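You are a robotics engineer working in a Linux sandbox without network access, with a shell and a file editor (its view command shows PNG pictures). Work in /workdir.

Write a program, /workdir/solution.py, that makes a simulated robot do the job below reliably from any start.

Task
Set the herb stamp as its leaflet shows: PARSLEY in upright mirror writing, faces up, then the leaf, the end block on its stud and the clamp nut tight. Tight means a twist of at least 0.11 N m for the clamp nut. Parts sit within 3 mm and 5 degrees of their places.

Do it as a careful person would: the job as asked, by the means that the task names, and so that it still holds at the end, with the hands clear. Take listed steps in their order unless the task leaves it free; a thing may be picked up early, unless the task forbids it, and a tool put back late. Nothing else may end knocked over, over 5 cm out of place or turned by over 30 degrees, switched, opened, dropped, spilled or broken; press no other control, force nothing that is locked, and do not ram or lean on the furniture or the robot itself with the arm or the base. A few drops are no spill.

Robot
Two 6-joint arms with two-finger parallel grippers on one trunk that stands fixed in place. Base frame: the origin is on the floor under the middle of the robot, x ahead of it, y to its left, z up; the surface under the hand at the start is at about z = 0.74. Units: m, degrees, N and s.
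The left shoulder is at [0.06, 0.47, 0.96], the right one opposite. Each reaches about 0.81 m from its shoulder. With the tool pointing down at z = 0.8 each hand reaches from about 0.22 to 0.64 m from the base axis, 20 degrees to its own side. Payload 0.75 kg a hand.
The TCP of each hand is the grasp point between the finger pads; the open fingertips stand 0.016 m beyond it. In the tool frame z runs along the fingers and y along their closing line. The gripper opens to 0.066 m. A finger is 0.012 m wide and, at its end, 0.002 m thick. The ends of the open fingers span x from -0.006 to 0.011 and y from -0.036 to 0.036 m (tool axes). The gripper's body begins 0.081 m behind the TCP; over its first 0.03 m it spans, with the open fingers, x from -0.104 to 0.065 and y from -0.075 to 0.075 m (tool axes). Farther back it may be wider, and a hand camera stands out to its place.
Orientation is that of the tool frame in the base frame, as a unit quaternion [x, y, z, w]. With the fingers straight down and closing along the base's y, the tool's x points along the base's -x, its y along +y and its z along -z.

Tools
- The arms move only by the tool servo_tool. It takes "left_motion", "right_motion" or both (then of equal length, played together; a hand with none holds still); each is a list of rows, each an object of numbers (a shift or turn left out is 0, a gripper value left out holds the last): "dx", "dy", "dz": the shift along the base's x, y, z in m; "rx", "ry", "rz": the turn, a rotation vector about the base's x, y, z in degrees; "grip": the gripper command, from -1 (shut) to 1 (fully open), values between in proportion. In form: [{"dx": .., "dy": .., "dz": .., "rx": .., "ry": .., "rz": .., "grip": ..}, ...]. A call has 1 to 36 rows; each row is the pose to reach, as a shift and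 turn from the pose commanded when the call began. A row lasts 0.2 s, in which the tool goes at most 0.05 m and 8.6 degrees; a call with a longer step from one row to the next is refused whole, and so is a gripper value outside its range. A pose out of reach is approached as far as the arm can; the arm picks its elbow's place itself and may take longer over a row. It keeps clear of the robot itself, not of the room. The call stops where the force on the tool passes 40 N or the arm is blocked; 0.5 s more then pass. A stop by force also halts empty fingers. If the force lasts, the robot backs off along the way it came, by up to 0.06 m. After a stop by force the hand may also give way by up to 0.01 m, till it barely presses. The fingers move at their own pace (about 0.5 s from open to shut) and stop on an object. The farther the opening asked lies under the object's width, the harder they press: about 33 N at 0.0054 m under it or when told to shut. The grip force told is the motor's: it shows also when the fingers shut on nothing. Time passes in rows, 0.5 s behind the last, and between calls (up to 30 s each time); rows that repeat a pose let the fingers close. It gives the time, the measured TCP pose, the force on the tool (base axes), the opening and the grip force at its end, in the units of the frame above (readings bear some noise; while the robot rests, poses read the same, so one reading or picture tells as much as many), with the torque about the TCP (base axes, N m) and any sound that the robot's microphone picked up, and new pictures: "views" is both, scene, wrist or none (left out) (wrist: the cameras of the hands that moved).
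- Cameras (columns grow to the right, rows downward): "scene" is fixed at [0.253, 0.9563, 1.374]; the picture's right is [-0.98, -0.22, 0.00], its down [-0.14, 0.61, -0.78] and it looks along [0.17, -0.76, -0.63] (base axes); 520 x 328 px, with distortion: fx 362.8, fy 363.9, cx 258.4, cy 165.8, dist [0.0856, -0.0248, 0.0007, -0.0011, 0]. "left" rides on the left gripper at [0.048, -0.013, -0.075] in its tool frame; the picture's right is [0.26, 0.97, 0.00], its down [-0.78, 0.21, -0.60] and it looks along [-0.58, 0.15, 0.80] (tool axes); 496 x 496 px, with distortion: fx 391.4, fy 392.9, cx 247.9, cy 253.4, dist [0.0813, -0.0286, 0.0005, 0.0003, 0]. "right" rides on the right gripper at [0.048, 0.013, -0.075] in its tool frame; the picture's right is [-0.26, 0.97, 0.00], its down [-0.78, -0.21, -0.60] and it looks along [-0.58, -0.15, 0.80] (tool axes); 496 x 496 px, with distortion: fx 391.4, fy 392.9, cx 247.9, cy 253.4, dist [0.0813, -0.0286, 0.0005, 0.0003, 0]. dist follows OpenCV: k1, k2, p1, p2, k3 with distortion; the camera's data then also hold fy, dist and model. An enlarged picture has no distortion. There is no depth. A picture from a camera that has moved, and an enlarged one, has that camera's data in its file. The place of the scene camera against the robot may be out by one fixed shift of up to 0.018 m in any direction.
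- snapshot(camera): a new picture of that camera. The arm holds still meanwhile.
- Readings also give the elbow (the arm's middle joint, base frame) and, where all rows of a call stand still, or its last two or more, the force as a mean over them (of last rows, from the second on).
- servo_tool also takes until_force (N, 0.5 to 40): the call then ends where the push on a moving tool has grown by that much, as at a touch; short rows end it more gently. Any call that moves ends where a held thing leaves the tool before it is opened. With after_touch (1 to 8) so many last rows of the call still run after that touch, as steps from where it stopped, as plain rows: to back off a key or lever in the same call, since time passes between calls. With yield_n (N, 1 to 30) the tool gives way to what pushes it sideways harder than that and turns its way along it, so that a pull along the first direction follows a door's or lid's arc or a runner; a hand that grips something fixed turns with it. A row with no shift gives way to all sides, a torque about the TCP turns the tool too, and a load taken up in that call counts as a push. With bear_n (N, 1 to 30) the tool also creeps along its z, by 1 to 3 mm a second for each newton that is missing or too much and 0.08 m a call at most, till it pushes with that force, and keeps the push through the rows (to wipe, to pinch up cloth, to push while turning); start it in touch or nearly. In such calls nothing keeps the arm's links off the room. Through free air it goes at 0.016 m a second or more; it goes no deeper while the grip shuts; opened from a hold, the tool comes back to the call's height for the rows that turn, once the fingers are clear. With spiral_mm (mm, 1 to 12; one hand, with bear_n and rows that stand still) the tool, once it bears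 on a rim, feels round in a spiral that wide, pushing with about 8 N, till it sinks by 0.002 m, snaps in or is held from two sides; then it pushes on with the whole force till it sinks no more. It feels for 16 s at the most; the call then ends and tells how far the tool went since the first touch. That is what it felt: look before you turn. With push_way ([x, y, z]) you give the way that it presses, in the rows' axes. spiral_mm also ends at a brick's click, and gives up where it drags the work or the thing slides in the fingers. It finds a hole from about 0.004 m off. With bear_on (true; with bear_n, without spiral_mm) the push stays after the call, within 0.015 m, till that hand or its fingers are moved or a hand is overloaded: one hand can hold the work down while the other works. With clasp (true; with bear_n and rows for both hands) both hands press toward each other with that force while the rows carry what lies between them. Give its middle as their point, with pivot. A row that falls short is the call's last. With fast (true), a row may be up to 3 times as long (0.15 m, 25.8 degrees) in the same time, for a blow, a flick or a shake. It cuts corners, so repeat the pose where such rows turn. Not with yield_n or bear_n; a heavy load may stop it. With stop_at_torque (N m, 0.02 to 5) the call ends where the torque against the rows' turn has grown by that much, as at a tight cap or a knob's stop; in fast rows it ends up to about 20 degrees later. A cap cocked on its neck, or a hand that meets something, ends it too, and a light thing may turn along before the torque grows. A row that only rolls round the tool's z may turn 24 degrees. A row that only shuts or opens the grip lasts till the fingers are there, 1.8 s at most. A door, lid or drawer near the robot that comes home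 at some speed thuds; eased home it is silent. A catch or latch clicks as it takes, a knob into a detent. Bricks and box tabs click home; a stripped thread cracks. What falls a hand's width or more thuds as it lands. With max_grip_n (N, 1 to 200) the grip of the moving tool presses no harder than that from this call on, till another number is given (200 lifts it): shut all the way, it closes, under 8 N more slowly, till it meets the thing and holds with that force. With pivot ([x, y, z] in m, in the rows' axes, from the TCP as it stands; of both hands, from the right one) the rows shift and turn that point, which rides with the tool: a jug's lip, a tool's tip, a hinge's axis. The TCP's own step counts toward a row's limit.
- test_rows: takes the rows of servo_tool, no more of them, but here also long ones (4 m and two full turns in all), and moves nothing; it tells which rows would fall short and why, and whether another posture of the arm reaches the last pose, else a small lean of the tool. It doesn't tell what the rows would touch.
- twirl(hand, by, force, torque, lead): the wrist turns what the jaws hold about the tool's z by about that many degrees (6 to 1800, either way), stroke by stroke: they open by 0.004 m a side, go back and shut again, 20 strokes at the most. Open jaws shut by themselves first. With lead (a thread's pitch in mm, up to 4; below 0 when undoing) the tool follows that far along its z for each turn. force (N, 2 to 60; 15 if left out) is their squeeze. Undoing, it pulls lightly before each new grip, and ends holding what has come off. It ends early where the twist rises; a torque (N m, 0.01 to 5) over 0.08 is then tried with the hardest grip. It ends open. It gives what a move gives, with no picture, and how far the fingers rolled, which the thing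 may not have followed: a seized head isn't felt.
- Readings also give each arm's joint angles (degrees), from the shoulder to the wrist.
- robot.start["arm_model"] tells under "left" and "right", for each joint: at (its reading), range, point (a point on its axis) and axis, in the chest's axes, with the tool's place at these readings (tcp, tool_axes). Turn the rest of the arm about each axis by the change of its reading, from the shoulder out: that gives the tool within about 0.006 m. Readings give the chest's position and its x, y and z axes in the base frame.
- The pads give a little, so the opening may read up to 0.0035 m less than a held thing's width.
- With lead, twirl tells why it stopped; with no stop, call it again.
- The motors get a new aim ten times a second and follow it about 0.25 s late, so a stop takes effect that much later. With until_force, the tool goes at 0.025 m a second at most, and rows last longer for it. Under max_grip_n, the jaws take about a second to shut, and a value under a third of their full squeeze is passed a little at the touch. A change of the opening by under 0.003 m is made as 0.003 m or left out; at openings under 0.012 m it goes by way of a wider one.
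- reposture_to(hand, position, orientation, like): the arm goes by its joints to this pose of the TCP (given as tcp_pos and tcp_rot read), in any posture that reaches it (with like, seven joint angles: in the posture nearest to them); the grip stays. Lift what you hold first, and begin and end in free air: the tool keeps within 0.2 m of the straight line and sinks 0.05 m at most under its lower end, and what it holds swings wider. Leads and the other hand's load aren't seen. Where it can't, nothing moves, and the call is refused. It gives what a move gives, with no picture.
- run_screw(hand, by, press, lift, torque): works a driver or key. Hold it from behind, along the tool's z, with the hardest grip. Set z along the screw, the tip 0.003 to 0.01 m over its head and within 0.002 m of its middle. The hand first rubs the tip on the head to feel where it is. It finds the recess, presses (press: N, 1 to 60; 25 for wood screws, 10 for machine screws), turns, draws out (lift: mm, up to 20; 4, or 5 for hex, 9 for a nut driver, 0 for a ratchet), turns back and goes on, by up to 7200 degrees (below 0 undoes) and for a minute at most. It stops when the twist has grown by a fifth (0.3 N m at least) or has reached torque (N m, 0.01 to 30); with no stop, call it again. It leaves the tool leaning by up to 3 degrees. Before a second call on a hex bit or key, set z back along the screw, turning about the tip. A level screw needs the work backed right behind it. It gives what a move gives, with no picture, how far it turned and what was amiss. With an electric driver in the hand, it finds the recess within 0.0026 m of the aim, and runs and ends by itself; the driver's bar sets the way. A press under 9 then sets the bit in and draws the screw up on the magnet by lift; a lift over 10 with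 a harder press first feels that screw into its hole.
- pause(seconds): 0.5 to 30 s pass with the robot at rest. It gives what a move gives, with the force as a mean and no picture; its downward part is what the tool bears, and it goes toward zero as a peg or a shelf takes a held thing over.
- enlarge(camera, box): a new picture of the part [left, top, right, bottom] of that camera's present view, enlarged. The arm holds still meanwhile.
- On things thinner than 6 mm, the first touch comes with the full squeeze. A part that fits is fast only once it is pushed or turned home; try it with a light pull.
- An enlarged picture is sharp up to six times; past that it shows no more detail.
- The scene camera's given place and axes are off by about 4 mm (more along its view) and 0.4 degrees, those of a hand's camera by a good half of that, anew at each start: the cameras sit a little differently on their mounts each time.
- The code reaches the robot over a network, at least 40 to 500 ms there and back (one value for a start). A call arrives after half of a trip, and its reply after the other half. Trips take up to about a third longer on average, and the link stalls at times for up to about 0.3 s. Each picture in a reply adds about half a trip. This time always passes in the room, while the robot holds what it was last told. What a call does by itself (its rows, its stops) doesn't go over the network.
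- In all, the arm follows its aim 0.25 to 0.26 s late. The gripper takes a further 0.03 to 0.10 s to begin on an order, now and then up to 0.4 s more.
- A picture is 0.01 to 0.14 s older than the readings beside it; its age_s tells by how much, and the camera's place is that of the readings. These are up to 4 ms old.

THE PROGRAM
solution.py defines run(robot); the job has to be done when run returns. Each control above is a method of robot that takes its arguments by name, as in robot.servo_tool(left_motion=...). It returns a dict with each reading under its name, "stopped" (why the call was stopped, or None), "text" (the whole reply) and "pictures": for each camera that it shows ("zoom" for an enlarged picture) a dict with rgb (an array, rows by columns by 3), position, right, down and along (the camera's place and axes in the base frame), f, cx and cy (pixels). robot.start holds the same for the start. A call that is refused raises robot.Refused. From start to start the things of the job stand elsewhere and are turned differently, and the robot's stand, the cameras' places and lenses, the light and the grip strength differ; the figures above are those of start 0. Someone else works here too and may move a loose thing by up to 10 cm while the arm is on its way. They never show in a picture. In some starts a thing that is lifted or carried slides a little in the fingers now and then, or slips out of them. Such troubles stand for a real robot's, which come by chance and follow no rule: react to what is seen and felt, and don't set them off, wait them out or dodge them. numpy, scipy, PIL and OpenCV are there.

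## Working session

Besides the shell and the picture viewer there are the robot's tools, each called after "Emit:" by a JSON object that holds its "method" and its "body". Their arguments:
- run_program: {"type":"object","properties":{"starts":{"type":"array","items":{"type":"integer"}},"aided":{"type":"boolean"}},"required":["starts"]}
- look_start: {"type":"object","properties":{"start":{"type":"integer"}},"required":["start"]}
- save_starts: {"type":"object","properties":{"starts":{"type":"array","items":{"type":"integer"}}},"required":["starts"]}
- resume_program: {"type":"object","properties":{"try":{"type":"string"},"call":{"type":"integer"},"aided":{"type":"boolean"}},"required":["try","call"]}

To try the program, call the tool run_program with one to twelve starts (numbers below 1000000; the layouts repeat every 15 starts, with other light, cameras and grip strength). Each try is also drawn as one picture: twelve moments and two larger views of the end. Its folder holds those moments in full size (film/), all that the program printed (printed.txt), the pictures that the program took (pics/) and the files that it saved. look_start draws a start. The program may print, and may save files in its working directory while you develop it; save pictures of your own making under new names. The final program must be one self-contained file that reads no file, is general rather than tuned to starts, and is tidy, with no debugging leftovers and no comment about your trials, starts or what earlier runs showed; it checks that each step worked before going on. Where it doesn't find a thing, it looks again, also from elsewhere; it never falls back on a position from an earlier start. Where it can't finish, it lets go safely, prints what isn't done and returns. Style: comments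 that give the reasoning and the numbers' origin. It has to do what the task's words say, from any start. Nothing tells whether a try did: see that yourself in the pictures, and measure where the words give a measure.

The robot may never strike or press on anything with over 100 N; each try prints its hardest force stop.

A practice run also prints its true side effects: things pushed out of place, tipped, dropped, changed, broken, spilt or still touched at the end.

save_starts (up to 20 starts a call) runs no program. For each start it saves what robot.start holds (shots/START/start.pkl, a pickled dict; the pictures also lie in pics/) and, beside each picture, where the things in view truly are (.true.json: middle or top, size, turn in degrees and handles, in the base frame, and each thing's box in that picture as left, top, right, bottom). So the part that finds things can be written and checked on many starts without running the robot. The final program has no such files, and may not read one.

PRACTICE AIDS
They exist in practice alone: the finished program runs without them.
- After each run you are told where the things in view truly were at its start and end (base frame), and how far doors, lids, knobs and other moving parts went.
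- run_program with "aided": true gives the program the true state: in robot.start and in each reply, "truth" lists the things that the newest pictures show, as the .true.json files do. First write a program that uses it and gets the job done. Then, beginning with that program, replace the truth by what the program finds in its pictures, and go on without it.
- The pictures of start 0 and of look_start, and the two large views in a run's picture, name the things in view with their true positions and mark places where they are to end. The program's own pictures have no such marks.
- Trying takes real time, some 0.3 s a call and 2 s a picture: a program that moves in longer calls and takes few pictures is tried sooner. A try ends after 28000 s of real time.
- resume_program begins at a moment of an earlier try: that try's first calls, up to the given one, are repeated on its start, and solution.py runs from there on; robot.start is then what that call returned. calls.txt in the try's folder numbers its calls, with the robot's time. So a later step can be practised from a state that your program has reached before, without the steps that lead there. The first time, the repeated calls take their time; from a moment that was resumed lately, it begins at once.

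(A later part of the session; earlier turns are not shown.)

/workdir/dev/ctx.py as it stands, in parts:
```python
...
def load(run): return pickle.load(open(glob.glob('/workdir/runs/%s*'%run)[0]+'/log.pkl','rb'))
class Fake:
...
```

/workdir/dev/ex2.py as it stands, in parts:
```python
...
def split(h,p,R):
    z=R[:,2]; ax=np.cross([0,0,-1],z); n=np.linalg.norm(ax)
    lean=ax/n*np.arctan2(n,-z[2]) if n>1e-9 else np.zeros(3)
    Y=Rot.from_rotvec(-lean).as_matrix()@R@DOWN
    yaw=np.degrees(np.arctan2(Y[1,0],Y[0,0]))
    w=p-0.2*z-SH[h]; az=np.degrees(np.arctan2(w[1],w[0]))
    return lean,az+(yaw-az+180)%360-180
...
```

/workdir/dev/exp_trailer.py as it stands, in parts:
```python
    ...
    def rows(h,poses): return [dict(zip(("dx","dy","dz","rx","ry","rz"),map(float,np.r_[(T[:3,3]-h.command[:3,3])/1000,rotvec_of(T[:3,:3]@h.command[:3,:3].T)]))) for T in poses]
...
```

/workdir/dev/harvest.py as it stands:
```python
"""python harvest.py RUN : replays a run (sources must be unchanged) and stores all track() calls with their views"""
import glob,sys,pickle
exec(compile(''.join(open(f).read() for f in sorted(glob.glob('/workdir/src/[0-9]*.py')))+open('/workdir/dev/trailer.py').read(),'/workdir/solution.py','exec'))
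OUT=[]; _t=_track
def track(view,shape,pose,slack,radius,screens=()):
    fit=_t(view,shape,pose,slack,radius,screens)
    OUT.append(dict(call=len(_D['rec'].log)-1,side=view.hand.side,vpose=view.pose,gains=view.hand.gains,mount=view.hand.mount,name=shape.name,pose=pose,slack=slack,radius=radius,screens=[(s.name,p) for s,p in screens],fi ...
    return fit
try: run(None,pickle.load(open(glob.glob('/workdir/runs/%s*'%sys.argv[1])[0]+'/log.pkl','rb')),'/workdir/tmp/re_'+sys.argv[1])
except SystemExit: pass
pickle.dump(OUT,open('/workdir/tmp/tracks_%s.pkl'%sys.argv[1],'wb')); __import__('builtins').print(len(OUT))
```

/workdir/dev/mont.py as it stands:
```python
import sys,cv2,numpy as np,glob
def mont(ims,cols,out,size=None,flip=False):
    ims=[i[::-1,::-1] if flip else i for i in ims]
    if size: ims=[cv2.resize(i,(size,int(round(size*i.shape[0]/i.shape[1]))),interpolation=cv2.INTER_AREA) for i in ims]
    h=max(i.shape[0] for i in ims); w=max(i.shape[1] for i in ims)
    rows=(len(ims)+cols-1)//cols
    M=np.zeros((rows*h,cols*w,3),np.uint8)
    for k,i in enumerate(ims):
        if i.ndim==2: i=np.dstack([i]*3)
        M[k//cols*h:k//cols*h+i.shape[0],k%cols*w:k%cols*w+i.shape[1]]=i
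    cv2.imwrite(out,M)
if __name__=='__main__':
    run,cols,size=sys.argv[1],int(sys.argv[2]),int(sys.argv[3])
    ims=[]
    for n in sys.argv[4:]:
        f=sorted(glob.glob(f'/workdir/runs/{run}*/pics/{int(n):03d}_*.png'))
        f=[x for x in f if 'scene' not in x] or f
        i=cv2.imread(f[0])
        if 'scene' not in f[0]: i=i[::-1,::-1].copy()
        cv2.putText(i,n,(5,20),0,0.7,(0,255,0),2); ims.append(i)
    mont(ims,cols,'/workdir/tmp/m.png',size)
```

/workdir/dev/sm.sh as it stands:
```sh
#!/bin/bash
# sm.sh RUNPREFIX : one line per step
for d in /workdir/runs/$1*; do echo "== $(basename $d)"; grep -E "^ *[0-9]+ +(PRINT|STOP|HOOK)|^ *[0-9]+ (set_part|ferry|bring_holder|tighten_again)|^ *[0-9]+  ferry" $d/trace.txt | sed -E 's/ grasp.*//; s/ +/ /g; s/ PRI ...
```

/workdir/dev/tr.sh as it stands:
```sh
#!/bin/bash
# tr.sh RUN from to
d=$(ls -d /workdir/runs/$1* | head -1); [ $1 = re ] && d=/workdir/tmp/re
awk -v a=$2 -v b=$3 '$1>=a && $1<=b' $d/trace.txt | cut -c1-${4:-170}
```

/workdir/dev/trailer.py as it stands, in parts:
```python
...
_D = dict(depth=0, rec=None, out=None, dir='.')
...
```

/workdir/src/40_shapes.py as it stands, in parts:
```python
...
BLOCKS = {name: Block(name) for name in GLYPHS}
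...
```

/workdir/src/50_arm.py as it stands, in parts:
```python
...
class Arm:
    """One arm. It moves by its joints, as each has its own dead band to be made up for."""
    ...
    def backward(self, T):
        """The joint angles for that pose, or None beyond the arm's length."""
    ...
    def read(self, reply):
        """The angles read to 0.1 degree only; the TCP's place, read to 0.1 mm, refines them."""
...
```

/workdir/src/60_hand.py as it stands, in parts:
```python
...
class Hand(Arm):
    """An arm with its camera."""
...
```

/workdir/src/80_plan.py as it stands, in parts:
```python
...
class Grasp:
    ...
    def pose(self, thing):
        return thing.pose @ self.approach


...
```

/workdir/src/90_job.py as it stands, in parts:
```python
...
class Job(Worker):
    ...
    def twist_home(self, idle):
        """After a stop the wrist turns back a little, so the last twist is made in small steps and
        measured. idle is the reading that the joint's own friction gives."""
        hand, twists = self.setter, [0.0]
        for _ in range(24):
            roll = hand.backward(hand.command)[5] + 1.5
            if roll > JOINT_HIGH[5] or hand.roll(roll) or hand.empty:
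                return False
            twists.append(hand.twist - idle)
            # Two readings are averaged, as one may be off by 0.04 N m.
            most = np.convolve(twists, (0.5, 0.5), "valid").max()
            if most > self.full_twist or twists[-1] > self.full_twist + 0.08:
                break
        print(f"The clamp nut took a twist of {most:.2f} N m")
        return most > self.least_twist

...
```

Emit:
{"method": "run_program", "body": {"starts": [135,136,137,139,141,142,144,145], "aided": true}}

```text
start 135: the program ran to its end; ended at 933 s after 377 calls; force stops 0; side effects: none; picture: runs/030_start135/film.png
truly, at the start (base frame, m): stamp holder middle [0.312, 0.169, 0.758], turned -68.0 degrees; letter e block middle [0.596, 0.322, 0.755], turned 114.0 degrees; letter s block middle [0.563, 0.14, 0.755], turned 133.0 degrees; letter a block middle [0.551, 0.321, 0.755], turned -51.0 degrees; letter p block middle [0.635, 0.216, 0.762], turned -150.0 degrees; leaf block middle [0.503, 0.617, 0.755], turned -22.0 degrees; letter y block middle [0.432, 0.089, 0.755], turned 146.0 degrees; letter r block middle [0.489, 0.276, 0.755], turned 113.0 degrees; letter l block middle [0.538, 0.21, 0.755], turned -138.0 degrees; end block middle [0.481, 0.178, 0.748], turned 108.0 degrees; clamp nut middle [0.496, -0.024, 0.746], turned -22.0 degrees; letter t block middle [0.539, 0.429, 0.763], turned -90.0 degrees; letter v block middle [0.591, 0.387, 0.763], turned -90.0 degrees; letter board middle [0.539, 0.45, 0.746], turned -90.0 degrees; letter f block middle [0.487, 0.513, 0.763], turned -90.0 degrees; letter b block middle [0.591, 0.471, 0.763], turned -90.0 degrees
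truly, at the end (base frame, m): stamp holder middle [0.313, 0.166, 0.758], turned -67.0 degrees; letter e block middle [0.313, 0.167, 0.763], turned -67.0 degrees; letter s block middle [0.326, 0.136, 0.763], turned -67.0 degrees; letter a block middle [0.339, 0.104, 0.763], turned -67.0 degrees; letter p block middle [0.345, 0.088, 0.763], turned -67.0 degrees; leaf block middle [0.299, 0.198, 0.763], turned -67.0 degrees; letter y block middle [0.306, 0.183, 0.763], turned -67.0 degrees; letter r block middle [0.332, 0.12, 0.763], turned -67.0 degrees; letter l block middle [0.319, 0.151, 0.763], turned -67.0 degrees; end block middle [0.285, 0.232, 0.756], turned -68.0 degrees; clamp nut middle [0.281, 0.243, 0.77], turned -92.0 degrees; square die middle [0.464, -0.57, 0.747], turned -90.0 degrees; letter f block middle [0.487, 0.513, 0.763], turned -90.0 degrees; clover die middle [0.459, -0.49, 0.747], turned -90.0 degrees; ribbon die middle [0.449, -0.41, 0.747], turned -90.0 degrees; letter t block middle [0.539, 0.429, 0.763], turned -90.0 degrees
The stamp is set and the clamp nut is tight.
calls 378 sim 932 real 571 cpu 79

start 136: the program ran to its end; ended at 1178 s after 457 calls; force stops 0; side effects: none; picture: runs/030_start136/film.png
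truly, at the start (base frame, m): stamp holder middle [0.491, 0.045, 0.758], turned 6.0 degrees; letter e block middle [0.579, 0.122, 0.755], turned -44.0 degrees; letter s block middle [0.414, 0.149, 0.755], turned -45.0 degrees; letter a block middle [0.346, 0.181, 0.755], turned 143.0 degrees; letter p block middle [0.403, 0.108, 0.755], turned 11.0 degrees; leaf block middle [0.528, 0.117, 0.755], turned -3.0 degrees; letter y block middle [0.662, 0.36, 0.755], turned 97.0 degrees; letter r block middle [0.416, 0.255, 0.755], turned 37.0 degrees; letter l block middle [0.481, -0.085, 0.755], turned 95.0 degrees; end block middle [0.429, -0.041, 0.748], turned -166.0 degrees; clamp nut middle [0.466, -0.145, 0.746], turned 164.0 degrees; letter f block middle [0.487, 0.313, 0.763], turned -90.0 degrees; letter t block middle [0.539, 0.229, 0.763], turned -90.0 degrees; letter board middle [0.539, 0.25, 0.746], turned -90.0 degrees; letter v block middle [0.591, 0.187, 0.763], turned -90.0 degrees; letter b block middle [0.591, 0.271, 0.763], turned -90.0 degrees
truly, at the end (base frame, m): stamp holder middle [0.369, 0.109, 0.758], turned -6.0 degrees; letter e block middle [0.369, 0.109, 0.763], turned -6.0 degrees; letter s block middle [0.402, 0.105, 0.763], turned -6.0 degrees; letter a block middle [0.436, 0.102, 0.763], turned -6.0 degrees; letter p block middle [0.453, 0.1, 0.763], turned -6.0 degrees; leaf block middle [0.335, 0.113, 0.763], turned -6.0 degrees; letter y block middle [0.352, 0.111, 0.763], turned -6.0 degrees; letter r block middle [0.419, 0.104, 0.763], turned -6.0 degrees; letter l block middle [0.386, 0.108, 0.763], turned -6.0 degrees; end block middle [0.299, 0.116, 0.756], turned -7.0 degrees; clamp nut middle [0.287, 0.118, 0.77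], turned 144.0 degrees; ribbon die middle [0.449, -0.61, 0.747], turned -90.0 degrees; clover die middle [0.459, -0.69, 0.747], turned -90.0 degrees; square die middle [0.464, -0.77, 0.747], turned -90.0 degrees; piston middle [0.541, -0.655, 0.753], turned -90.0 degrees; letter f block middle [0.487, 0.313, 0.763], turned -90.0 degrees
The stamp is set and the clamp nut is tight.
calls 458 sim 1178 real 667 cpu 99

start 137: the program ran to its end; ended at 1643 s after 598 calls; force stops 0; side effects: none; picture: runs/030_start137/film.png
truly, at the start (base frame, m): stamp holder middle [0.396, -0.064, 0.758], turned -164.0 degrees; letter e block middle [0.427, 0.174, 0.755], turned -78.0 degrees; letter s block middle [0.493, 0.341, 0.755], turned -112.0 degrees; letter a block middle [0.602, -0.142, 0.762], turned -51.0 degrees; letter p block middle [0.403, 0.253, 0.755], turned -110.0 degrees; leaf block middle [0.543, -0.06, 0.755], turned 155.0 degrees; letter y block middle [0.441, -0.168, 0.755], turned 87.0 degrees; letter r block middle [0.646, 0.08, 0.755], turned 172.0 degrees; letter l block middle [0.69, 0.17, 0.755], turned 34.0 degrees; end block middle [0.332, 0.039, 0.748], turned 90.0 degrees; clamp nut middle [0.49, -0.297, 0.746], turned -120.0 degrees; letter f block middle [0.487, 0.213, 0.763], turned -90.0 degrees; letter t block middle [0.539, 0.129, 0.763], turned -90.0 degrees; letter board middle [0.539, 0.15, 0.746], turned -90.0 degrees; letter b block middle [0.591, 0.171, 0.763], turned -90.0 degrees; letter v block middle [0.591, 0.087, 0.763], turned -90.0 degrees
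truly, at the end (base frame, m): stamp holder middle [0.38, -0.105, 0.758], turned 167.0 degrees; letter e block middle [0.381, -0.106, 0.763], turned 167.0 degrees; letter s block middle [0.348, -0.098, 0.763], turned 167.0 degrees; letter a block middle [0.315, -0.091, 0.763], turned 167.0 degrees; letter p block middle [0.298, -0.087, 0.763], turned 167.0 degrees; leaf block middle [0.415, -0.113, 0.763], turned 167.0 degrees; letter y block middle [0.398, -0.109, 0.763], turned 167.0 degrees; letter r block middle [0.331, -0.094, 0.763], turned 167.0 degrees; letter l block middle [0.365, -0.102, 0.763], turned 167.0 degrees; end block middle [0.45, -0.121, 0.756], turned 167.0 degrees; clamp nut middle [0.461, -0.124, 0.77], turned 35.0 degrees; bridge bar middle [0.439, -0.555, 0.746], turned -87.0 degrees; ribbon die middle [0.449, -0.71, 0.747], turned -90.0 degrees; thumb nut middle [0.444, -0.42, 0.747], turned -90.0 degrees; clover die middle [0.459, -0.79, 0.747], turned -90.0 degrees; piston middle [0.541, -0.755, 0.753], turned -90.0 degrees
Not done, as the end block is nowhere to be seen. Still to be set: end block, clamp nut
calls 599 sim 1643 real 822 cpu 158

start 139: the program ran to its end; ended at 1356 s after 495 calls; force stops 0; side effects: none; picture: runs/030_start139/film.png
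truly, at the start (base frame, m): stamp holder middle [0.421, -0.127, 0.758], turned 54.0 degrees; letter e block middle [0.48, 0.019, 0.755], turned -106.0 degrees; letter s block middle [0.54, -0.019, 0.755], turned 97.0 degrees; letter a block middle [0.403, 0.25, 0.755], turned 26.0 degrees; letter p block middle [0.382, 0.14, 0.755], turned 60.0 degrees; leaf block middle [0.585, -0.03, 0.755], turned -172.0 degrees; letter y block middle [0.443, 0.31, 0.755], turned -89.0 degrees; letter r block middle [0.741, 0.211, 0.755], turned 173.0 degrees; letter l block middle [0.595, -0.114, 0.755], turned 108.0 degrees; end block middle [0.551, -0.184, 0.748], turned 88.0 degrees; clamp nut middle [0.461, -0.301, 0.746], turned -90.0 degrees; letter f block middle [0.487, 0.213, 0.763], turned -90.0 degrees; letter t block middle [0.539, 0.129, 0.763], turned -90.0 degrees; letter board middle [0.539, 0.15, 0.746], turned -90.0 degrees; thumb nut middle [0.444, -0.42, 0.747], turned -90.0 degrees; letter v block middle [0.591, 0.087, 0.763], turned -90.0 degrees
truly, at the end (base frame, m): stamp holder middle [0.385, -0.158, 0.758], turned 52.0 degrees; letter e block middle [0.385, -0.158, 0.763], turned 51.0 degrees; letter s block middle [0.406, -0.132, 0.763], turned 52.0 degrees; letter a block middle [0.427, -0.105, 0.763], turned 52.0 degrees; letter p block middle [0.438, -0.092, 0.763], turned 52.0 degrees; leaf block middle [0.364, -0.185, 0.763], turned 51.0 degrees; letter y block middle [0.374, -0.172, 0.763], turned 51.0 degrees; letter r block middle [0.417, -0.119, 0.763], turned 52.0 degrees; letter l block middle [0.396, -0.145, 0.763], turned 51.0 degrees; end block middle [0.341, -0.214, 0.756], turned 51.0 degrees; clamp nut middle [0.334, -0.223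, 0.77], turned -52.0 degrees; bridge bar middle [0.439, -0.555, 0.746], turned -87.0 degrees; ribbon die middle [0.449, -0.71, 0.747], turned -90.0 degrees; thumb nut middle [0.444, -0.42, 0.747], turned -90.0 degrees; clover die middle [0.459, -0.79, 0.747], turned -90.0 degrees; piston middle [0.541, -0.755, 0.753], turned -90.0 degrees
The stamp is set and the clamp nut is tight.
calls 496 sim 1356 real 715 cpu 101

start 141: the program ran to its end; ended at 1049 s after 427 calls; force stops 0; side effects: none; picture: runs/030_start141/film.png
truly, at the start (base frame, m): stamp holder middle [0.358, -0.041, 0.758], turned 176.0 degrees; letter e block middle [0.651, 0.271, 0.755], turned -145.0 degrees; letter s block middle [0.495, 0.067, 0.755], turned 135.0 degrees; letter a block middle [0.348, 0.146, 0.755], turned 154.0 degrees; letter p block middle [0.442, 0.151, 0.755], turned 99.0 degrees; leaf block middle [0.486, 0.461, 0.755], turned 50.0 degrees; letter y block middle [0.299, 0.232, 0.755], turned 22.0 degrees; letter r block middle [0.402, 0.059, 0.755], turned -55.0 degrees; letter l block middle [0.342, 0.079, 0.755], turned -132.0 degrees; end block middle [0.536, -0.023, 0.748], turned 13.0 degrees; clamp nut middle [0.559, 0.047, 0.746], turned -42.0 degrees; letter f block middle [0.487, 0.363, 0.763], turned -90.0 degrees; letter t block middle [0.539, 0.279, 0.763], turned -90.0 degrees; letter board middle [0.539, 0.3, 0.746], turned -90.0 degrees; letter b block middle [0.591, 0.321, 0.763], turned -90.0 degrees; letter v block middle [0.591, 0.237, 0.763], turned -90.0 degrees
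truly, at the end (base frame, m): stamp holder middle [0.37, 0.039, 0.758], turned -147.0 degrees; letter e block middle [0.371, 0.039, 0.763], turned -147.0 degrees; letter s block middle [0.342, 0.021, 0.763], turned -147.0 degrees; letter a block middle [0.314, 0.002, 0.763], turned -147.0 degrees; letter p block middle [0.299, -0.007, 0.763], turned -147.0 degrees; leaf block middle [0.4, 0.057, 0.763], turned -147.0 degrees; letter y block middle [0.385, 0.048, 0.763], turned -147.0 degrees; letter r block middle [0.328, 0.011, 0.763], turned -147.0 degrees; letter l block middle [0.357, 0.03, 0.763], turned -147.0 degrees; end block middle [0.43, 0.077, 0.756], turned -147.0 degrees; clamp nut middle [0.44, 0.084, 0.77], turned 155.0 degrees; ribbon die middle [0.449, -0.56, 0.747], turned -90.0 degrees; clover die middle [0.459, -0.64, 0.747], turned -90.0 degrees; square die middle [0.464, -0.72, 0.747], turned -90.0 degrees; bridge bar middle [0.439, -0.405, 0.746], turned -87.0 degrees; piston middle [0.541, -0.605, 0.753], turned -90.0 degrees
The stamp is set and the clamp nut is tight.
calls 428 sim 1049 real 607 cpu 87

start 142: the program ran to its end; ended at 1125 s after 450 calls; force stops 0; side effects: none; picture: runs/030_start142/film.png
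truly, at the start (base frame, m): stamp holder middle [0.564, -0.29, 0.758], turned 82.0 degrees; letter e block middle [0.331, -0.143, 0.755], turned 56.0 degrees; letter s block middle [0.471, 0.164, 0.751], turned 70.0 degrees; letter a block middle [0.523, -0.143, 0.755], turned -93.0 degrees; letter p block middle [0.579, -0.133, 0.755], turned 1.0 degrees; leaf block middle [0.651, 0.208, 0.755], turned 134.0 degrees; letter y block middle [0.38, -0.125, 0.755], turned -43.0 degrees; letter r block middle [0.473, -0.216, 0.755], turned -145.0 degrees; letter l block middle [0.449, -0.077, 0.755], turned -6.0 degrees; end block middle [0.429, -0.374, 0.748], turned 29.0 degrees; clamp nut middle [0.436, -0.308, 0.746], turned 119.0 degrees; thumb nut middle [0.444, -0.52, 0.747], turned -90.0 degrees; thumb nut middle [0.514, -0.51, 0.747], turned -90.0 degrees; letter f block middle [0.487, 0.113, 0.763], turned -90.0 degrees; press screw middle [0.619, -0.51, 0.776], turned -90.0 degrees; letter t block middle [0.539, 0.029, 0.763], turned -90.0 degrees
truly, at the end (base frame, m): leaf block middle [0.564, -0.323, 0.763], turned 104.0 degrees; bridge bar middle [0.439, -0.655, 0.746], turned -87.0 degrees; thumb nut middle [0.444, -0.52, 0.747], turned -90.0 degrees; thumb nut middle [0.514, -0.51, 0.747], turned -90.0 degrees; ribbon die middle [0.449, -0.81, 0.747], turned -90.0 degrees; press screw middle [0.619, -0.51, 0.776], turned -90.0 degrees; clover die middle [0.459, -0.89, 0.747], turned -90.0 degrees; screw holder middle [0.619, -0.51, 0.757], turned -90.0 degrees; piston middle [0.541, -0.855, 0.753], turned -90.0 degrees
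The stamp is set and the clamp nut is tight.
calls 451 sim 1124 real 660 cpu 120

start 144: the program ran to its end; ended at 1917 s after 745 calls; force stops 0; side effects: st v tipped; st v was pushed out of place; picture: runs/030_start144/film.png
truly, at the start (base frame, m): stamp holder middle [0.379, -0.039, 0.758], turned 149.0 degrees; letter e block middle [0.616, 0.005, 0.755], turned -88.0 degrees; letter s block middle [0.541, 0.328, 0.755], turned 13.0 degrees; letter a block middle [0.656, 0.106, 0.755], turned 19.0 degrees; letter p block middle [0.687, 0.226, 0.755], turned -81.0 degrees; leaf block middle [0.532, -0.178, 0.755], turned 130.0 degrees; letter y block middle [0.682, 0.293, 0.755], turned -134.0 degrees; letter r block middle [0.349, 0.059, 0.755], turned -47.0 degrees; letter l block middle [0.297, 0.11, 0.755], turned -109.0 degrees; end block middle [0.538, -0.073, 0.748], turned -168.0 degrees; clamp nut middle [0.499, -0.29, 0.746], turned 117.0 degrees; letter f block middle [0.487, 0.213, 0.763], turned -90.0 degrees; letter t block middle [0.539, 0.129, 0.763], turned -90.0 degrees; letter v block middle [0.591, 0.087, 0.763], turned -90.0 degrees; letter board middle [0.539, 0.15, 0.746], turned -90.0 degrees; letter b block middle [0.591, 0.171, 0.763], turned -90.0 degrees
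truly, at the end (base frame, m): stamp holder middle [0.377, -0.042, 0.758], turned 147.0 degrees; letter e block middle [0.378, -0.042, 0.763], turned 147.0 degrees; letter s block middle [0.349, -0.024, 0.763], turned 147.0 degrees; letter a block middle [0.321, -0.005, 0.763], turned 147.0 degrees; letter p block middle [0.306, 0.004, 0.763], turned 147.0 degrees; leaf block middle [0.406, -0.061, 0.763], turned 147.0 degrees; letter y block middle [0.392, -0.051, 0.763], turned 147.0 degrees; letter r block middle [0.335, -0.014, 0.763], turned 147.0 degrees; letter l block middle [0.363, -0.033, 0.763], turned 147.0 degrees; end block middle [0.437, -0.08, 0.756], turned 147.0 degrees; clamp nut middle [0.447, -0.087, 0.77], turned -110.0 degrees; bridge bar middle [0.439, -0.555, 0.746], turned -87.0 degrees; ribbon die middle [0.449, -0.71, 0.747], turned -90.0 degrees; thumb nut middle [0.444, -0.42, 0.747], turned -90.0 degrees; clover die middle [0.459, -0.79, 0.747], turned -90.0 degrees; thumb nut middle [0.514, -0.41, 0.747], turned -90.0 degrees
The stamp is set and the clamp nut is tight.
calls 746 sim 1916 real 878 cpu 122

start 145: the program ran to its end; ended at 1314 s after 515 calls; force stops 0; side effects: none; picture: runs/030_start145/film.png
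truly, at the start (base frame, m): stamp holder middle [0.488, -0.074, 0.758], turned -111.0 degrees; letter e block middle [0.583, 0.059, 0.755], turned -146.0 degrees; letter s block middle [0.684, 0.329, 0.755], turned 134.0 degrees; letter a block middle [0.455, 0.059, 0.755], turned -130.0 degrees; letter p block middle [0.51, 0.098, 0.755], turned 87.0 degrees; leaf block middle [0.62, 0.437, 0.755], turned 81.0 degrees; letter y block middle [0.344, 0.015, 0.755], turned -140.0 degrees; letter r block middle [0.657, 0.24, 0.755], turned -44.0 degrees; letter l block middle [0.656, 0.188, 0.751], turned -85.0 degrees; end block middle [0.348, 0.27, 0.748], turned -163.0 degrees; clamp nut middle [0.396, 0.079, 0.746], turned -176.0 degrees; letter f block middle [0.487, 0.313, 0.763], turned -90.0 degrees; letter t block middle [0.539, 0.229, 0.763], turned -90.0 degrees; letter board middle [0.539, 0.25, 0.746], turned -90.0 degrees; letter v block middle [0.591, 0.187, 0.763], turned -90.0 degrees; letter b block middle [0.591, 0.271, 0.763], turned -90.0 degrees
truly, at the end (base frame, m): stamp holder middle [0.37, 0.035, 0.758], turned -146.0 degrees; letter e block middle [0.37, 0.036, 0.763], turned -146.0 degrees; letter s block middle [0.342, 0.017, 0.763], turned -146.0 degrees; letter a block middle [0.314, -0.002, 0.763], turned -146.0 degrees; letter p block middle [0.3, -0.012, 0.763], turned -146.0 degrees; leaf block middle [0.399, 0.055, 0.763], turned -146.0 degrees; letter y block middle [0.384, 0.045, 0.763], turned -146.0 degrees; letter r block middle [0.328, 0.008, 0.763], turned -146.0 degrees; letter l block middle [0.356, 0.026, 0.763], turned -146.0 degrees; end block middle [0.429, 0.075, 0.756], turned -147.0 degrees; clamp nut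 middle [0.439, 0.081, 0.77], turned -92.0 degrees; ribbon die middle [0.449, -0.61, 0.747], turned -90.0 degrees; clover die middle [0.459, -0.69, 0.747], turned -90.0 degrees; bridge bar middle [0.439, -0.455, 0.746], turned -87.0 degrees; square die middle [0.464, -0.77, 0.747], turned -90.0 degrees; piston middle [0.541, -0.655, 0.753], turned -90.0 degrees
The stamp is set and the clamp nut is tight.
calls 516 sim 1313 real 737 cpu 142
```

```bash
cd /workdir; mkdir -p snap; cp -r src snap/src_030; bash dev/sm.sh 030 50 2500 | sed -E 's/[0-9]+ STOP stopped in row [0-9]+ \([a-z]+ hand\): the torque[^;]*;//; s/[0-9]+ calls.*//; s/[0-9]+ \+ [A-Za-z ]+;//g; s/[0-9]+ The stamp is[^;]*;//; s/The clamp nut took a twist of/tw/g'
```

```text
== 030_start135
 46 ferry P;124 ferry S;263 ferry clamp nut;353 STOP stopped in row 11 (left hand): the torqu;369 tw 0.23 N m;

== 030_start136
 43 bring_holder;43 ferry P;98 ferry A;171 ferry L;215 ferry E;248 ferry Y;302 ferry end block;306 !end block is not where it was;308 Looking for the end block;338 ferry clamp nut;449 tw 0.23 N m;

== 030_start137
 43 bring_holder;57 ferry P;99 ferry A;134 ferry R;142 !R is not where it was;144 Looking for the R;147 ferry R;185 ferry S;226 ferry L;273 !L stays on the rim;304 ferry E;364 ferry leaf;490 STOP stopped in row 3 (right hand): the held ;491 !clamp nut is not where it was;493 Looking for the clamp nut;514 !end block is not in its place;514 Looking for the end block;596 Not done, as the end block is nowhere to be s;

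== 030_start139
 37 bring_holder;56 ferry P;93 ferry A;102 STOP stopped in row 7 (left hand): the held t;102 !stopped in row 7 (left hand): the held thing;102 Looking for the A;112 ferry A;151 ferry R;195 ferry S;228 ferry L;259 ferry E;291 ferry Y;331 ferry leaf;462 STOP stopped in row 10 (right hand): the torq;487 tw 0.21 N m;

== 030_start141
 42 bring_holder;42 ferry R;146 ferry S;207 ferry E;284 ferry end block;321 ferry clamp nut;418 tw 0.29 N m;

== 030_start142
 41 bring_holder;56 ferry P;111 ferry R;149 ferry S;162 !fingers missed the S;164 ferry S;177 !fingers missed the S;179 ferry S;182 !S is not where it was;182 Looking for the S;188 ferry S;201 Looking for the S;292 ferry leaf;366 !clamp nut lies otherwise than it seemed to;436 STOP stopped in row 20 (right hand): the torq;440 tw 0.23 N m;

== 030_start144
 46 ferry P;59 !something is in the hand's way;61 ferry P;73 !something lies where the P was to go;77 !something lies where the P was to go;109 !P stays on the rim;140 ferry A;151 !A is not where it was;153 Looking for the A;159 ferry A;168 !something is in the hand's way;170 ferry A;178 !A lies otherwise than it seemed to;180 ferry A;190 !something is in the hand's way;192 ferry A;201 !something is in the hand's way;203 ferry A;212 !something is in the hand's way;214 ferry A;223 !something is in the hand's way;225 ferry A;230 !A is not where it was;232 Looking for the A;239 ferry A;247 !A is not where it was;249 Looking for the A;254 ferry A;260 !A is not where it was;262 Looking for the A;266 ferry A;272 !A is not where it was;274 Looking for the A;278 ferry A;284 !A is not where it was;286 Looking for the A;290 ferry A;299 !fingers missed the A;301 ferry A;305 !A is not where it was;307 Looking for the A;311 ferry A;348 !A stays on the rim;384 ferry R;421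 ferry S;436 !something lies where the S was to go;468 ferry L;504 ferry E;538 ferry Y;602 ferry end block;718 STOP stopped in row 17 (right hand): the torq;732 tw 0.23 N m;

== 030_start145
 47 bring_holder;47 ferry A;62 ferry Y;74 ferry clamp nut;76 !clamp nut is not where it was;76 Looking for the clamp nut;82 bring_holder;96 bring_holder;159 ferry R;193 ferry S;204 STOP stopped in row 4 (left hand): the held t;204 !stopped in row 4 (left hand): the held thing;206 Looking for the S;216 ferry S;230 Looking for the S;256 ferry L;269 Looking for the L;274 ferry L;289 Looking for the L;315 ferry E;371 !leaf lies otherwise than it seemed to;506 tw 0.24 N m;
```

```bash
cd /workdir/dev; bash tr.sh 030_start144 30 78 150 | grep -vE "look_over|track" | head -75
```

```text
  30     move l [296.5 511.5 980.0|y60.0 l20.0] off [-1.1  0.6  4.1] F [1.2 0.1 0.3] w66.0
  32     move l [394.9 528.8 980.0|y10.0 l20.0] off [-2.9 -1.1 -2.1] F [-2.   0.1 -0.2] w66.0
  34     move l [542.7 554.9 980.0|y-15.0 l20.0] off [ 1.3 -1.9 -3.3] F [4.5 0.3 1.3] w66.0
  35    offsets left [ 0.4 -0.6  0.7  0.1 -2.2 -2.1] [0.7 0.2 0.4 0.2 0.4 0.3]
  35    offsets right [-0.4 -0.1 -0.  -0.2 -0.   0.1] [0.9 0.6 0.9 1.2 1.6 1.2]
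  35   more_landmarks left
  35    offsets left [ 0.4 -0.6  0.7  0.1 -2.2 -2.1] [0.7 0.2 0.4 0.2 0.4 0.3]
  35    offsets right [-0.4 -0.1 -0.  -0.2 -0.   0.1] [0.9 0.6 0.9 1.2 1.6 1.2]
  35   more_landmarks right
  36      move l [260.0 600.0 980.0|y-0.0 l0.0] off [0.3 1.5 6.4] F [ 0.1 -0.6  0.6] w66.0
  38      move r [375.1 -94.8 980.0|y75.0 l20.0] off [ 0.1  1.3 -8.1] F [3.4 3.1 0.8] w66.0
  40      move r [375.1 -94.8 980.0|y25.0 l20.0] off [ 0.6 -2.3 -3.2] F [ 1.  -0.2 -0.3] w66.0
  42      move r [310.8 -171.4 980.0|y75.0 l20.0] off [-0.2  1.3  1. ] F [ 2.4  2.8 -1. ] w66.0
  43    offsets left [ 0.  -0.5  0.7  0.1 -2.1 -2.1] [0.3 0.2 0.3 0.2 0.4 0.3]
  43    offsets right [-1.4 -0.3 -0.1  1.6  2.   1.8] [0.4 0.3 0.5 0.3 0.5 0.4]
  43  holder [383.1 -42.8 751.3] y150 up1.0 true [379 -39 758] y149 t0
  43  P [694.9 224.  751.7] y-81 up1.0 true [687 226 755] y-81 t0
  43  A [662.7 104.  755.2] y18 up1.0 true [656 106 755] y19 t0
  43  R [354.2  54.7 753.5] y-47 up1.0 true [349  59 755] y-47 t0
  43  S [546.3 327.4 751.4] y14 up1.0 true [541 328 755] y13 t0
  43  L [301.7 107.3 754.5] y-108 up1.0 true [297 110 755] y-109 t0
  43  E [621.3   0.4 755.8] y-89 up1.0 true [616   5 755] y-88 t0
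  43  Y [687.4 293.  756.2] y-135 up1.0 true [682 293 755] y-134 t0
  43  leaf [ 533.3 -182.3  756. ] y129 up1.0 true [ 532 -178  755] y130 t0
  43  end block [542.  -76.5 753.1] y-168 up1.0 true [538 -73 748] y-168 t0
  43  clamp nut [ 499.8 -292.5  745.7] y0 up1.0 true [ 499 -290  746] y117 t0
  43 choose_setter
  43 inspect
  45   move r [430.5 -70.7 848.3|y149.5 l0.0] off [ 0.9 -3.9  2.9] F [-3.6 -4.   0.5] w66.0
  46   seen holder [382.8 -43.6 748.8] y148.6 true [379 -39 758] y149 t0
  46 ferry P
  46  take P grasp(left w17 lean45 skew0 along0 cost95)
  49    move r [260.0 -600.0 980.0|y-0.0 l0.0] off [ 2.2 -0.5  4.4] F [ 0.1 -0.6  0.9] w66.0
  51    move l [649.9 217.0 805.6|y8.8 l45.0] off [-1.3  1.6 -9.1] F [-0.4 -0.3 -0.3] w35.0
  52    seen P [690.6 223.7 755.9] y-80.1 true [687 226 755] y-81 t0
  53    move l [684.0 222.5 770.9|y9.9 l45.0] off [-1.6  2.8 -1.9] F [-3.   1.4  0. ] w35.0
  54    seen P [690.9 224.1 756.5] y-81.1 true [687 226 755] y-81 t0
  55    move l [684.2 223.1 771.5|y8.9 l45.0] off [-0.6 -0.4 -3.2] F [ 2.9 -1.7 -0.6] w35.0
  56    move l [684.2 223.1 771.5|y8.9 l45.0] off [-1.4  0.  -4.6] F [ 2.2 -2.   0.5] w35.0
  57    move l [684.2 223.1 771.5|y8.9 l45.0] off [-1.4 -0.1 -4.3] F [ 0.   0.2 -1. ] w35.0
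  58    move l [684.2 223.1 771.5|y8.9 l45.0] off [-0.8  0.8 -4.1] F [ 1.5 -1.1 -0.9] w35.0
  59    move l [684.2 223.1 771.5|y8.9 l45.0] off [-1.5  0.4 -4.4] F [-1.   1.  -0.6] w35.0
  59 PRINT Trouble: something is in the hand's way
  59 recover
  60   grip 49.00 w49.0 f0 [683.5 223.4 768.3|y8.5 l44.7]
  61   move l [645.2 217.4 807.3|y8.5 l44.7] off [ 0.6 -1.6 -2.5] F [ 3.4 -2.1 -0.4] w49.0
  61 ferry P
  61  take P grasp(left w17 lean-40 skew0 along0 cost89)
  63    move l [649.2 217.6 808.4|y-171.1 l40.0] off [-0.7  1.6  0.4] F [ 0.  -0.2 -0.5] w35.0
  64    seen P [692.4 224.  756.2] y-81.3 true [687 226 755] y-81 t0
  65    move l [685.7 223.0 766.0|y-171.3 l40.0] off [ 0.4 -0.6  2.8] F [-1.8  2.5  0.1] w35.0
  66    seen P [692.5 224.4 757.2] y-80.7 true [687 226 755] y-81 t0
  67    grip 0 w16.0 f33 [687.0 221.4 769.4|y-171.2 l40.3]
  67  put_down left [344.0 -108.0 740.0|0.0 0.0 -170.0]
  70    move l [343.0 -102.4 819.1|y100.0 l40.0] off [-0.2  0.6 -1.7] F [ 0.3 -0.9 -0.6] w15.8
  71    hold [12.4 -0.1 -23.4|-40.3 0.2 90.0] w15.8 at [344.4 -107.0 791.5|-0.3 0.7 -170.1] true [ 339 -105  800] y-171 t1
  72    move l [343.0 -102.5 765.5|y100.0 l40.0] off [ 0.7 -2.5  7. ] F [-0.1 -0.2  1.8] w15.8
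  73    move l [343.0 -102.5 765.5|y100.0 l40.0] off [ 1.3 -2.7  6.9] F [-1.3 -0.1  3. ] w15.8
  73 PRINT Trouble: something lies where the P was to go
  73 recover
  73  put_down left [296.0 -156.0 740.0|0.0 0.0 -170.0]
  74    move l [295.0 -150.4 817.9|y99.9 l40.3] off [-1.3  1.5 -5.9] F [-0.1 -0.4 -0.7] w15.8
  75    hold [12.9 0.0 -24.7|-39.0 0.2 90.2] w15.8 at [294.7 -154.7 784.8|0.7 -0.0 -170.0] true [ 290 -152  792] y-170 t0
  76    move l [295.1 -150.3 767.0|y99.9 l40.3] off [ 3.  -3.2  8.1] F [-0.6  0.   3.8] w15.8
  77    move l [295.1 -150.3 767.0|y99.9 l40.3] off [ 2.8 -3.3  8.1] F [-1.   2.1  5. ] w15.8
  77 PRINT Trouble: something lies where the P was to go
  77 recover
  77  put_down left [280.0 -92.0 740.0|0.0 0.0 170.0]
  78    move l [281.0 -86.6 819.3|y79.8 l39.0] off [-0.1  3.5 -9.4] F [ 0.1 -0.7 -0.5] w15.8
```

```bash
cd /workdir/dev; cat > z1.py <<'EOF'
from ctx import *
import re
for run in sys.argv[1:]:
    L=load(run); H={s:Hand(Fake(L[0][2]),s) for s in('left','right')}; rows=[]
    for line in open(glob.glob('/workdir/runs/%s*'%run)[0]+'/trace.txt'):
        m=re.match(r' *(\d+) +seen (\w+) \[([^\]]*)\] y\S+ true \[([^\]]*)\] y\S+ t0',line); m2=re.match(r' *(\d+) +hold .* at \[([^|]*)\|(\S+) (\S+) \S+\] true \[([^\]]*)\] y\S+ t(\d+)',line)
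        if m and m[2] in BLOCKS: i,e,k=int(m[1]),np.array(m[3].split(),float)-np.array(m[4].split(),float),'s'
        elif m2 and abs(float(m2[3]))<8 and abs(float(m2[4]))<8 and int(m2[6])<9 and ' w2' in line and 'w24' not in line and 'w25' not in line or m2 and ' w1' in line and int(m2[6])<9: i,e,k=int(m2[1]),np.array(m2[2].split(),float)+(0,0,14.9)-np.array(m2[5].split(),float),'h'
        else: continue
        side=[s for s in H if s in L[i][2].get('pictures',{})][0]; h=H[side]; h.read(L[i][2]); rows.append((side,k,i,*h.joints,*e))
    say(run,'chest',np.round(L[0][2]['chest axes'],4).tolist())
    for side in H:
        R=[r for r in rows if r[0]==side and abs(r[-1])<12]
        if len(sys.argv)==2 and side=='left':
            for r in sorted(R,key=lambda r:r[3])[::2]: say(r[1],r[2],np.round(r[3:9]).astype(int),np.round(r[9:],1))
        if R: E=np.array([r[9:] for r in R]); say(side,len(R),'z err',np.round(np.percentile(E[:,2],(0,10,50,90,100)),1),'xy',np.round(np.percentile(np.hypot(*E[:,:2].T),(50,100)),1))
EOF
python z1.py 030_start144; python z1.py 030_start13{5,6,7,9} 030_start14{1,2,5} | grep -v chest
```

```text
030_start144 chest [[1.0, 0.0, 0.0], [0.0, 1.0, 0.0], [0.0, 0.0, 1.0]]
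s 327 [-68  51  74  71  24 -86] [ 3.4 -3.6  4.1]
h 75 [ -67   51   66  -21   27 -149] [ 4.7 -2.7  7.7]
h 438 [-64  50  58  -3  65  20] [ 3.7 -1.7  5.2]
h 79 [ -61   44   81  -47   36 -104] [ 4.7 -1.9  6.3]
s 85 [-58  40  89 -55  34 -92] [ 4.7 -2.6  5.2]
s 560 [-56  39  84 -33  41  70] [ 4.8 -2.5  4.3]
s 258 [-42  57  67  75  29 -93] [ 4.1 -2.1  0.9]
s 282 [-42  56  67  75  30 -93] [ 3.6 -2.   1.1]
s 219 [-42  57  63  58  32 -76] [ 4.5 -2.6  1.8]
s 186 [-42  56  64  58  32 -76] [ 4.  -2.6  1.6]
s 221 [-40  70  43  47  34 -63] [ 4.  -1.8  2.8]
s 199 [-40  69  46  50  33 -64] [ 4.1 -2.4  2.5]
s 245 [-40  55  71  77  22 -90] [ 3.7 -2.1  1.4]
s 294 [-37  53  70  63  17 -71] [ 3.8 -2.   2. ]
s 52 [-31  52  69  54  36 -78] [ 3.6 -2.3  0.9]
s 54 [-29  61  57  51  38 -73] [ 3.9 -1.9  1.5]
s 178 [ -27   68   44  -29   38 -133] [ 6.1 -1.4  3.8]
s 164 [-25  63  54 -57  28  75] [6.6 0.1 2.3]
s 162 [-23  52  72 -66  27  86] [7.  0.5 1.4]
s 427 [-11  38  83 -11  58  73] [ 5.4  1.  -0.3]
s 546 [ -9  50  64 -25  46  52] [5.7 1.4 0.7]
left 41 z err [-0.3  0.9  2.2  5.9  7.7] xy [5.  7.4]
right 71 z err [-2.5 -1.1 -0.2  1.5 10. ] xy [4.7 8.6]
left 51 z err [-3.4  0.4  1.1  2.   7.9] xy [ 5.8 12.5]
left 58 z err [-0.3  0.9  2.5  3.5 10.1] xy [5.2 6.4]
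right 4 z err [-0.5 -0.1  0.8  1.3  1.5] xy [5.9 6.1]
left 21 z err [-1.4 -0.8  0.2  0.9  1.7] xy [3.  3.8]
right 58 z err [-2.2 -1.5 -0.6  0.2  6.9] xy [1.7 3.4]
left 18 z err [-3.  -2.8 -1.1  0.4  1.8] xy [5.7 6.9]
right 58 z err [-0.9 -0.1  0.5  1.3  7.8] xy [4.7 6.9]
left 54 z err [-1.6 -0.2  0.8  1.7  8.9] xy [6.3 7.3]
right 1 z err [8.4 8.4 8.4 8.4 8.4] xy [5.6 5.6]
left 5 z err [0.1 0.4 1.4 2.  2. ] xy [2.1 3. ]
right 51 z err [-1.8 -1.2 -0.4  0.7  6.4] xy [4.3 5.3]
left 64 z err [-2.3 -1.6 -0.8  2.1  6.2] xy [4.7 6.8]
```

```bash
cd /workdir/dev; bash tr.sh 030_start144 140 182 150 | grep -vE "look_over|track|recover" | head -50; python - <<'EOF'
from ctx import *
L=load('030_start144'); last=None
for i,(n,k,r) in enumerate(L):
    for t in r.get('truth') or []:
        if t['name']=='letter v block':
            s=(np.round(np.array(t['centre'])*1000).tolist(),round(t['tilt']))
            if s!=last: say(i,s)
            last=s; li=i
h=Hand(Fake(L[0][2]),'left')
for i in range(53,60):
    h.read(L[i][2]); say(i,np.round(h.joints,2))
EOF
```

```text
 140   seen holder [382.3 -43.3 749. ] y148.8 true [379 -40 758] y149 t0
 140   sits P True
 140 ferry A
 140  take A grasp(left w17 lean50 skew18 along0 cost171)
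 143    move r [260.0 -600.0 980.0|y-0.0 l0.0] off [-1.3  1.9  3.7] F [-0.9  1.1 -1.1] w65.8
 146    move l [633.3 143.8 805.0|y-53.5 l50.0] off [ -2.8   2.6 -13.7] F [ 0.   0.2 -0.9] w40.8
 147    renewed left [630.7 146.4 790.5|y-53.1 l48.8] 408.30
 148    move l [633.3 143.8 805.0|y-53.5 l50.0] off [ -3.2   1.3 -11.7] F [ 0.3  0.  -0.8] w40.8
 149    seen A [663.4 106.5 756.4] y18.7 true [656 106 755] y19 t0
 150    move l [659.0 112.4 770.8|y-53.3 l50.0] off [ 0.7  4.2 -8.7] F [-0.6  1.8  1.9] w40.8
 151 PRINT Trouble: the A is not where it was
 152   grip 54.80 w54.7 f0 [661.3 118.2 763.0|y-52.4 l49.5]
 153   move l [636.0 151.5 798.7|y-52.4 l49.5] off [ -2.1   1.1 -13.8] F [ 2.8 -0.6 -1.4] w54.7
 153  seek A
 153   PRINT Looking for the A
 154     renewed left [633.2 152.3 782.0|y-51.9 l48.5] 422.80
 156     move l [484.5 224.8 955.0|y-55.0 l20.0] off [ 0.  -0.4 -6.3] F [-4.6  3.1 -0.7] w65.8
 158     move l [484.5 224.8 955.0|y-30.0 l20.0] off [ 0.8 -0.6 -1.3] F [-3.6  2.8 -0.9] w65.8
 159  found A [663.0 103.9 741.1|-0.0 0.0 18.8] true [656 106 755] y19 t0
 159 ferry A
 159  take A grasp(left w17 lean50 skew18 along0 cost270)
 161    move l [633.4 143.6 805.7|y-53.2 l50.0] off [-3.   4.1 -3.7] F [ 0.7 -0.3 -0.5] w40.8
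 162    seen A [663.  106.5 756.4] y18.8 true [656 106 755] y19 t0
 163    move l [658.6 112.4 770.8|y-53.2 l50.0] off [4.1 1.8 7.3] F [-2.4  2.4  3.7] w40.8
 164    seen A [662.6 106.1 757.3] y19.0 true [656 106 755] y19 t0
 165    move l [658.2 112.0 771.8|y-53.0 l50.0] off [6.3 4.4 5.4] F [1.1 1.5 5.5] w40.8
 166    move l [658.2 112.0 771.8|y-53.0 l50.0] off [6.7 5.2 5. ] F [3.  1.9 9. ] w40.8
 167    move l [658.2 112.0 771.8|y-53.0 l50.0] off [5.5 5.1 4. ] F [-0.2  2.4  8.2] w40.8
 168    move l [658.2 112.0 771.8|y-53.0 l50.0] off [4.6 4.8 4.2] F [1.9 1.5 4.9] w40.8
 168 PRINT Trouble: something is in the hand's way
 169   grip 54.80 w54.7 f0 [662.8 116.4 776.3|y-52.9 l50.6]
 170   move l [636.9 150.1 811.1|y-52.9 l50.6] off [-10.3  -7.3 -14.2] F [ 1.3  0.1 -0.2] w54.7
 170 ferry A
 170  take A grasp(left w17 lean-40 skew18 along0 cost268)
 171    renewed left [621.7 135.2 796.9|y-53.9 l49.9] 468.00
 173    move l [637.2 139.8 809.2|y127.0 l40.0] off [-11.9  -9.9 -13.1] F [ 1.  -0.4 -0.7] w40.8
 174    renewed left [618.3 121.5 793.4|y125.3 l39.0] 478.00
 175    move l [637.2 139.8 809.2|y127.0 l40.0] off [-10.7  -5.6 -14.6] F [ 0.4  0.2 -0.1] w40.8
 176    seen A [663.3 105.6 757.8] y19.9 true [656 106 755] y19 t0
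 177    move l [659.2 111.0 767.5|y127.9 l40.0] off [-10.1  -7.9  -9. ] F [-4.7  2.6  2.3] w40.8
 178    seen A [669.1  88.6 758.8] y10.7 true [663  90 755] y10 t0
 178 PRINT Trouble: the A lies otherwise than it seemed to
 179   grip 54.80 w54.7 f0 [649.3 102.9 758.9|y127.0 l39.3]
 180   move l [628.9 131.2 801.4|y127.0 l39.3] off [-11.3  -7.2 -15.3] F [ 2.5 -1.4 -1.4] w54.7
 180 ferry A
 180  take A grasp(left w22 lean50 skew-18 along0 cost335)
 181    renewed left [612.3 117.2 784.9|y125.8 l38.5] 492.60
0 ([591.0, 87.0, 763.0], 0)
150 ([592.0, 85.0, 763.0], 0)
152 ([591.0, 84.0, 763.0], 0)
153 ([582.0, 92.0, 763.0], 0)
175 ([581.0, 91.0, 763.0], 0)
179 ([580.0, 88.0, 764.0], 12)
180 ([567.0, 94.0, 763.0], 0)
181 ([567.0, 94.0, 763.0], 1)
182 ([567.0, 94.0, 763.0], 0)
189 ([568.0, 93.0, 763.0], 1)
190 ([568.0, 94.0, 763.0], 1)
192 ([567.0, 94.0, 763.0], 0)
200 ([568.0, 94.0, 763.0], 3)
201 ([569.0, 94.0, 764.0], 6)
203 ([567.0, 94.0, 763.0], 0)
205 ([566.0, 95.0, 763.0], 0)
211 ([566.0, 96.0, 763.0], 6)
214 ([566.0, 95.0, 763.0], 0)
224 ([566.0, 96.0, 763.0], 4)
225 ([566.0, 95.0, 763.0], 0)
227 ([566.0, 88.0, 764.0], 29)
246 ([570.0, 87.0, 765.0], 36)
249 ([569.0, 86.0, 764.0], 42)
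259 ([577.0, 85.0, 764.0], 47)
261 ([577.0, 85.0, 763.0], 51)
262 ([577.0, 85.0, 763.0], 55)
271 ([579.0, 84.0, 763.0], 57)
273 ([578.0, 85.0, 762.0], 61)
283 ([579.0, 85.0, 762.0], 62)
285 ([579.0, 84.0, 762.0], 62)
286 ([579.0, 85.0, 762.0], 62)
304 ([580.0, 85.0, 762.0], 63)
53 [-29.26  61.39  56.91  50.8   37.72 -73.1 ]
54 [-29.26  61.42  56.85  50.8   37.73 -73.1 ]
55 [-29.14  61.37  57.27  51.09  36.15 -72.5 ]
56 [-29.11  61.38  57.43  50.89  36.12 -72.4 ]
57 [-29.11  61.38  57.32  50.6   36.22 -72.2 ]
58 [-28.98  61.36  57.31  50.5   36.13 -71.5 ]
59 [-29.01  61.32  57.32  50.    36.21 -71.6 ]
```

```bash
cd /workdir/dev; python - <<'EOF'
s=open('harvest.py').read()
s=s.replace("try: run(None","""MOVES=[]; _mv=Arm.move; _sd=Arm.send
def send(self,poses,*a,**k):
    self.last_poses=poses; return _sd(self,poses,*a,**k)
def move(self,*T,**k):
    before,sure,lags=self.joints,self.sure,self.lags.copy(); r=_mv(self,*T,**k); P=self.last_poses
    MOVES.append(dict(call=len(_D['rec'].log)-1,side=self.side,before=before,q=self.joints,pushed=self.backward(P[-2]),rest=self.backward(P[-1]),target=self.backward(T[-1])-self.offsets,touch=k.get('touching',False),stopped=r,sure=sure,lags=lags,held=self.held.name if self.held else None,miss=self.pose[:3,3]-T[-1][:3,3]))
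    return r
Arm.move,Arm.send=move,send
try: run(None""").replace("pickle.dump(OUT,","pickle.dump(MOVES,open('/workdir/tmp/moves_%s.pkl'%sys.argv[1],'wb')); pickle.dump(OUT,")
open('harvest.py','w').write(s)
EOF
export OMP_NUM_THREADS=1; (for r in 135 136 137 139; do python harvest.py 030_start$r 2>&1 | tail -1; done) & (for r in 141 142 144 145; do python harvest.py 030_start$r 2>&1 | tail -1; done); wait
```

```text
157
165
171
169
245
236
181
184
```

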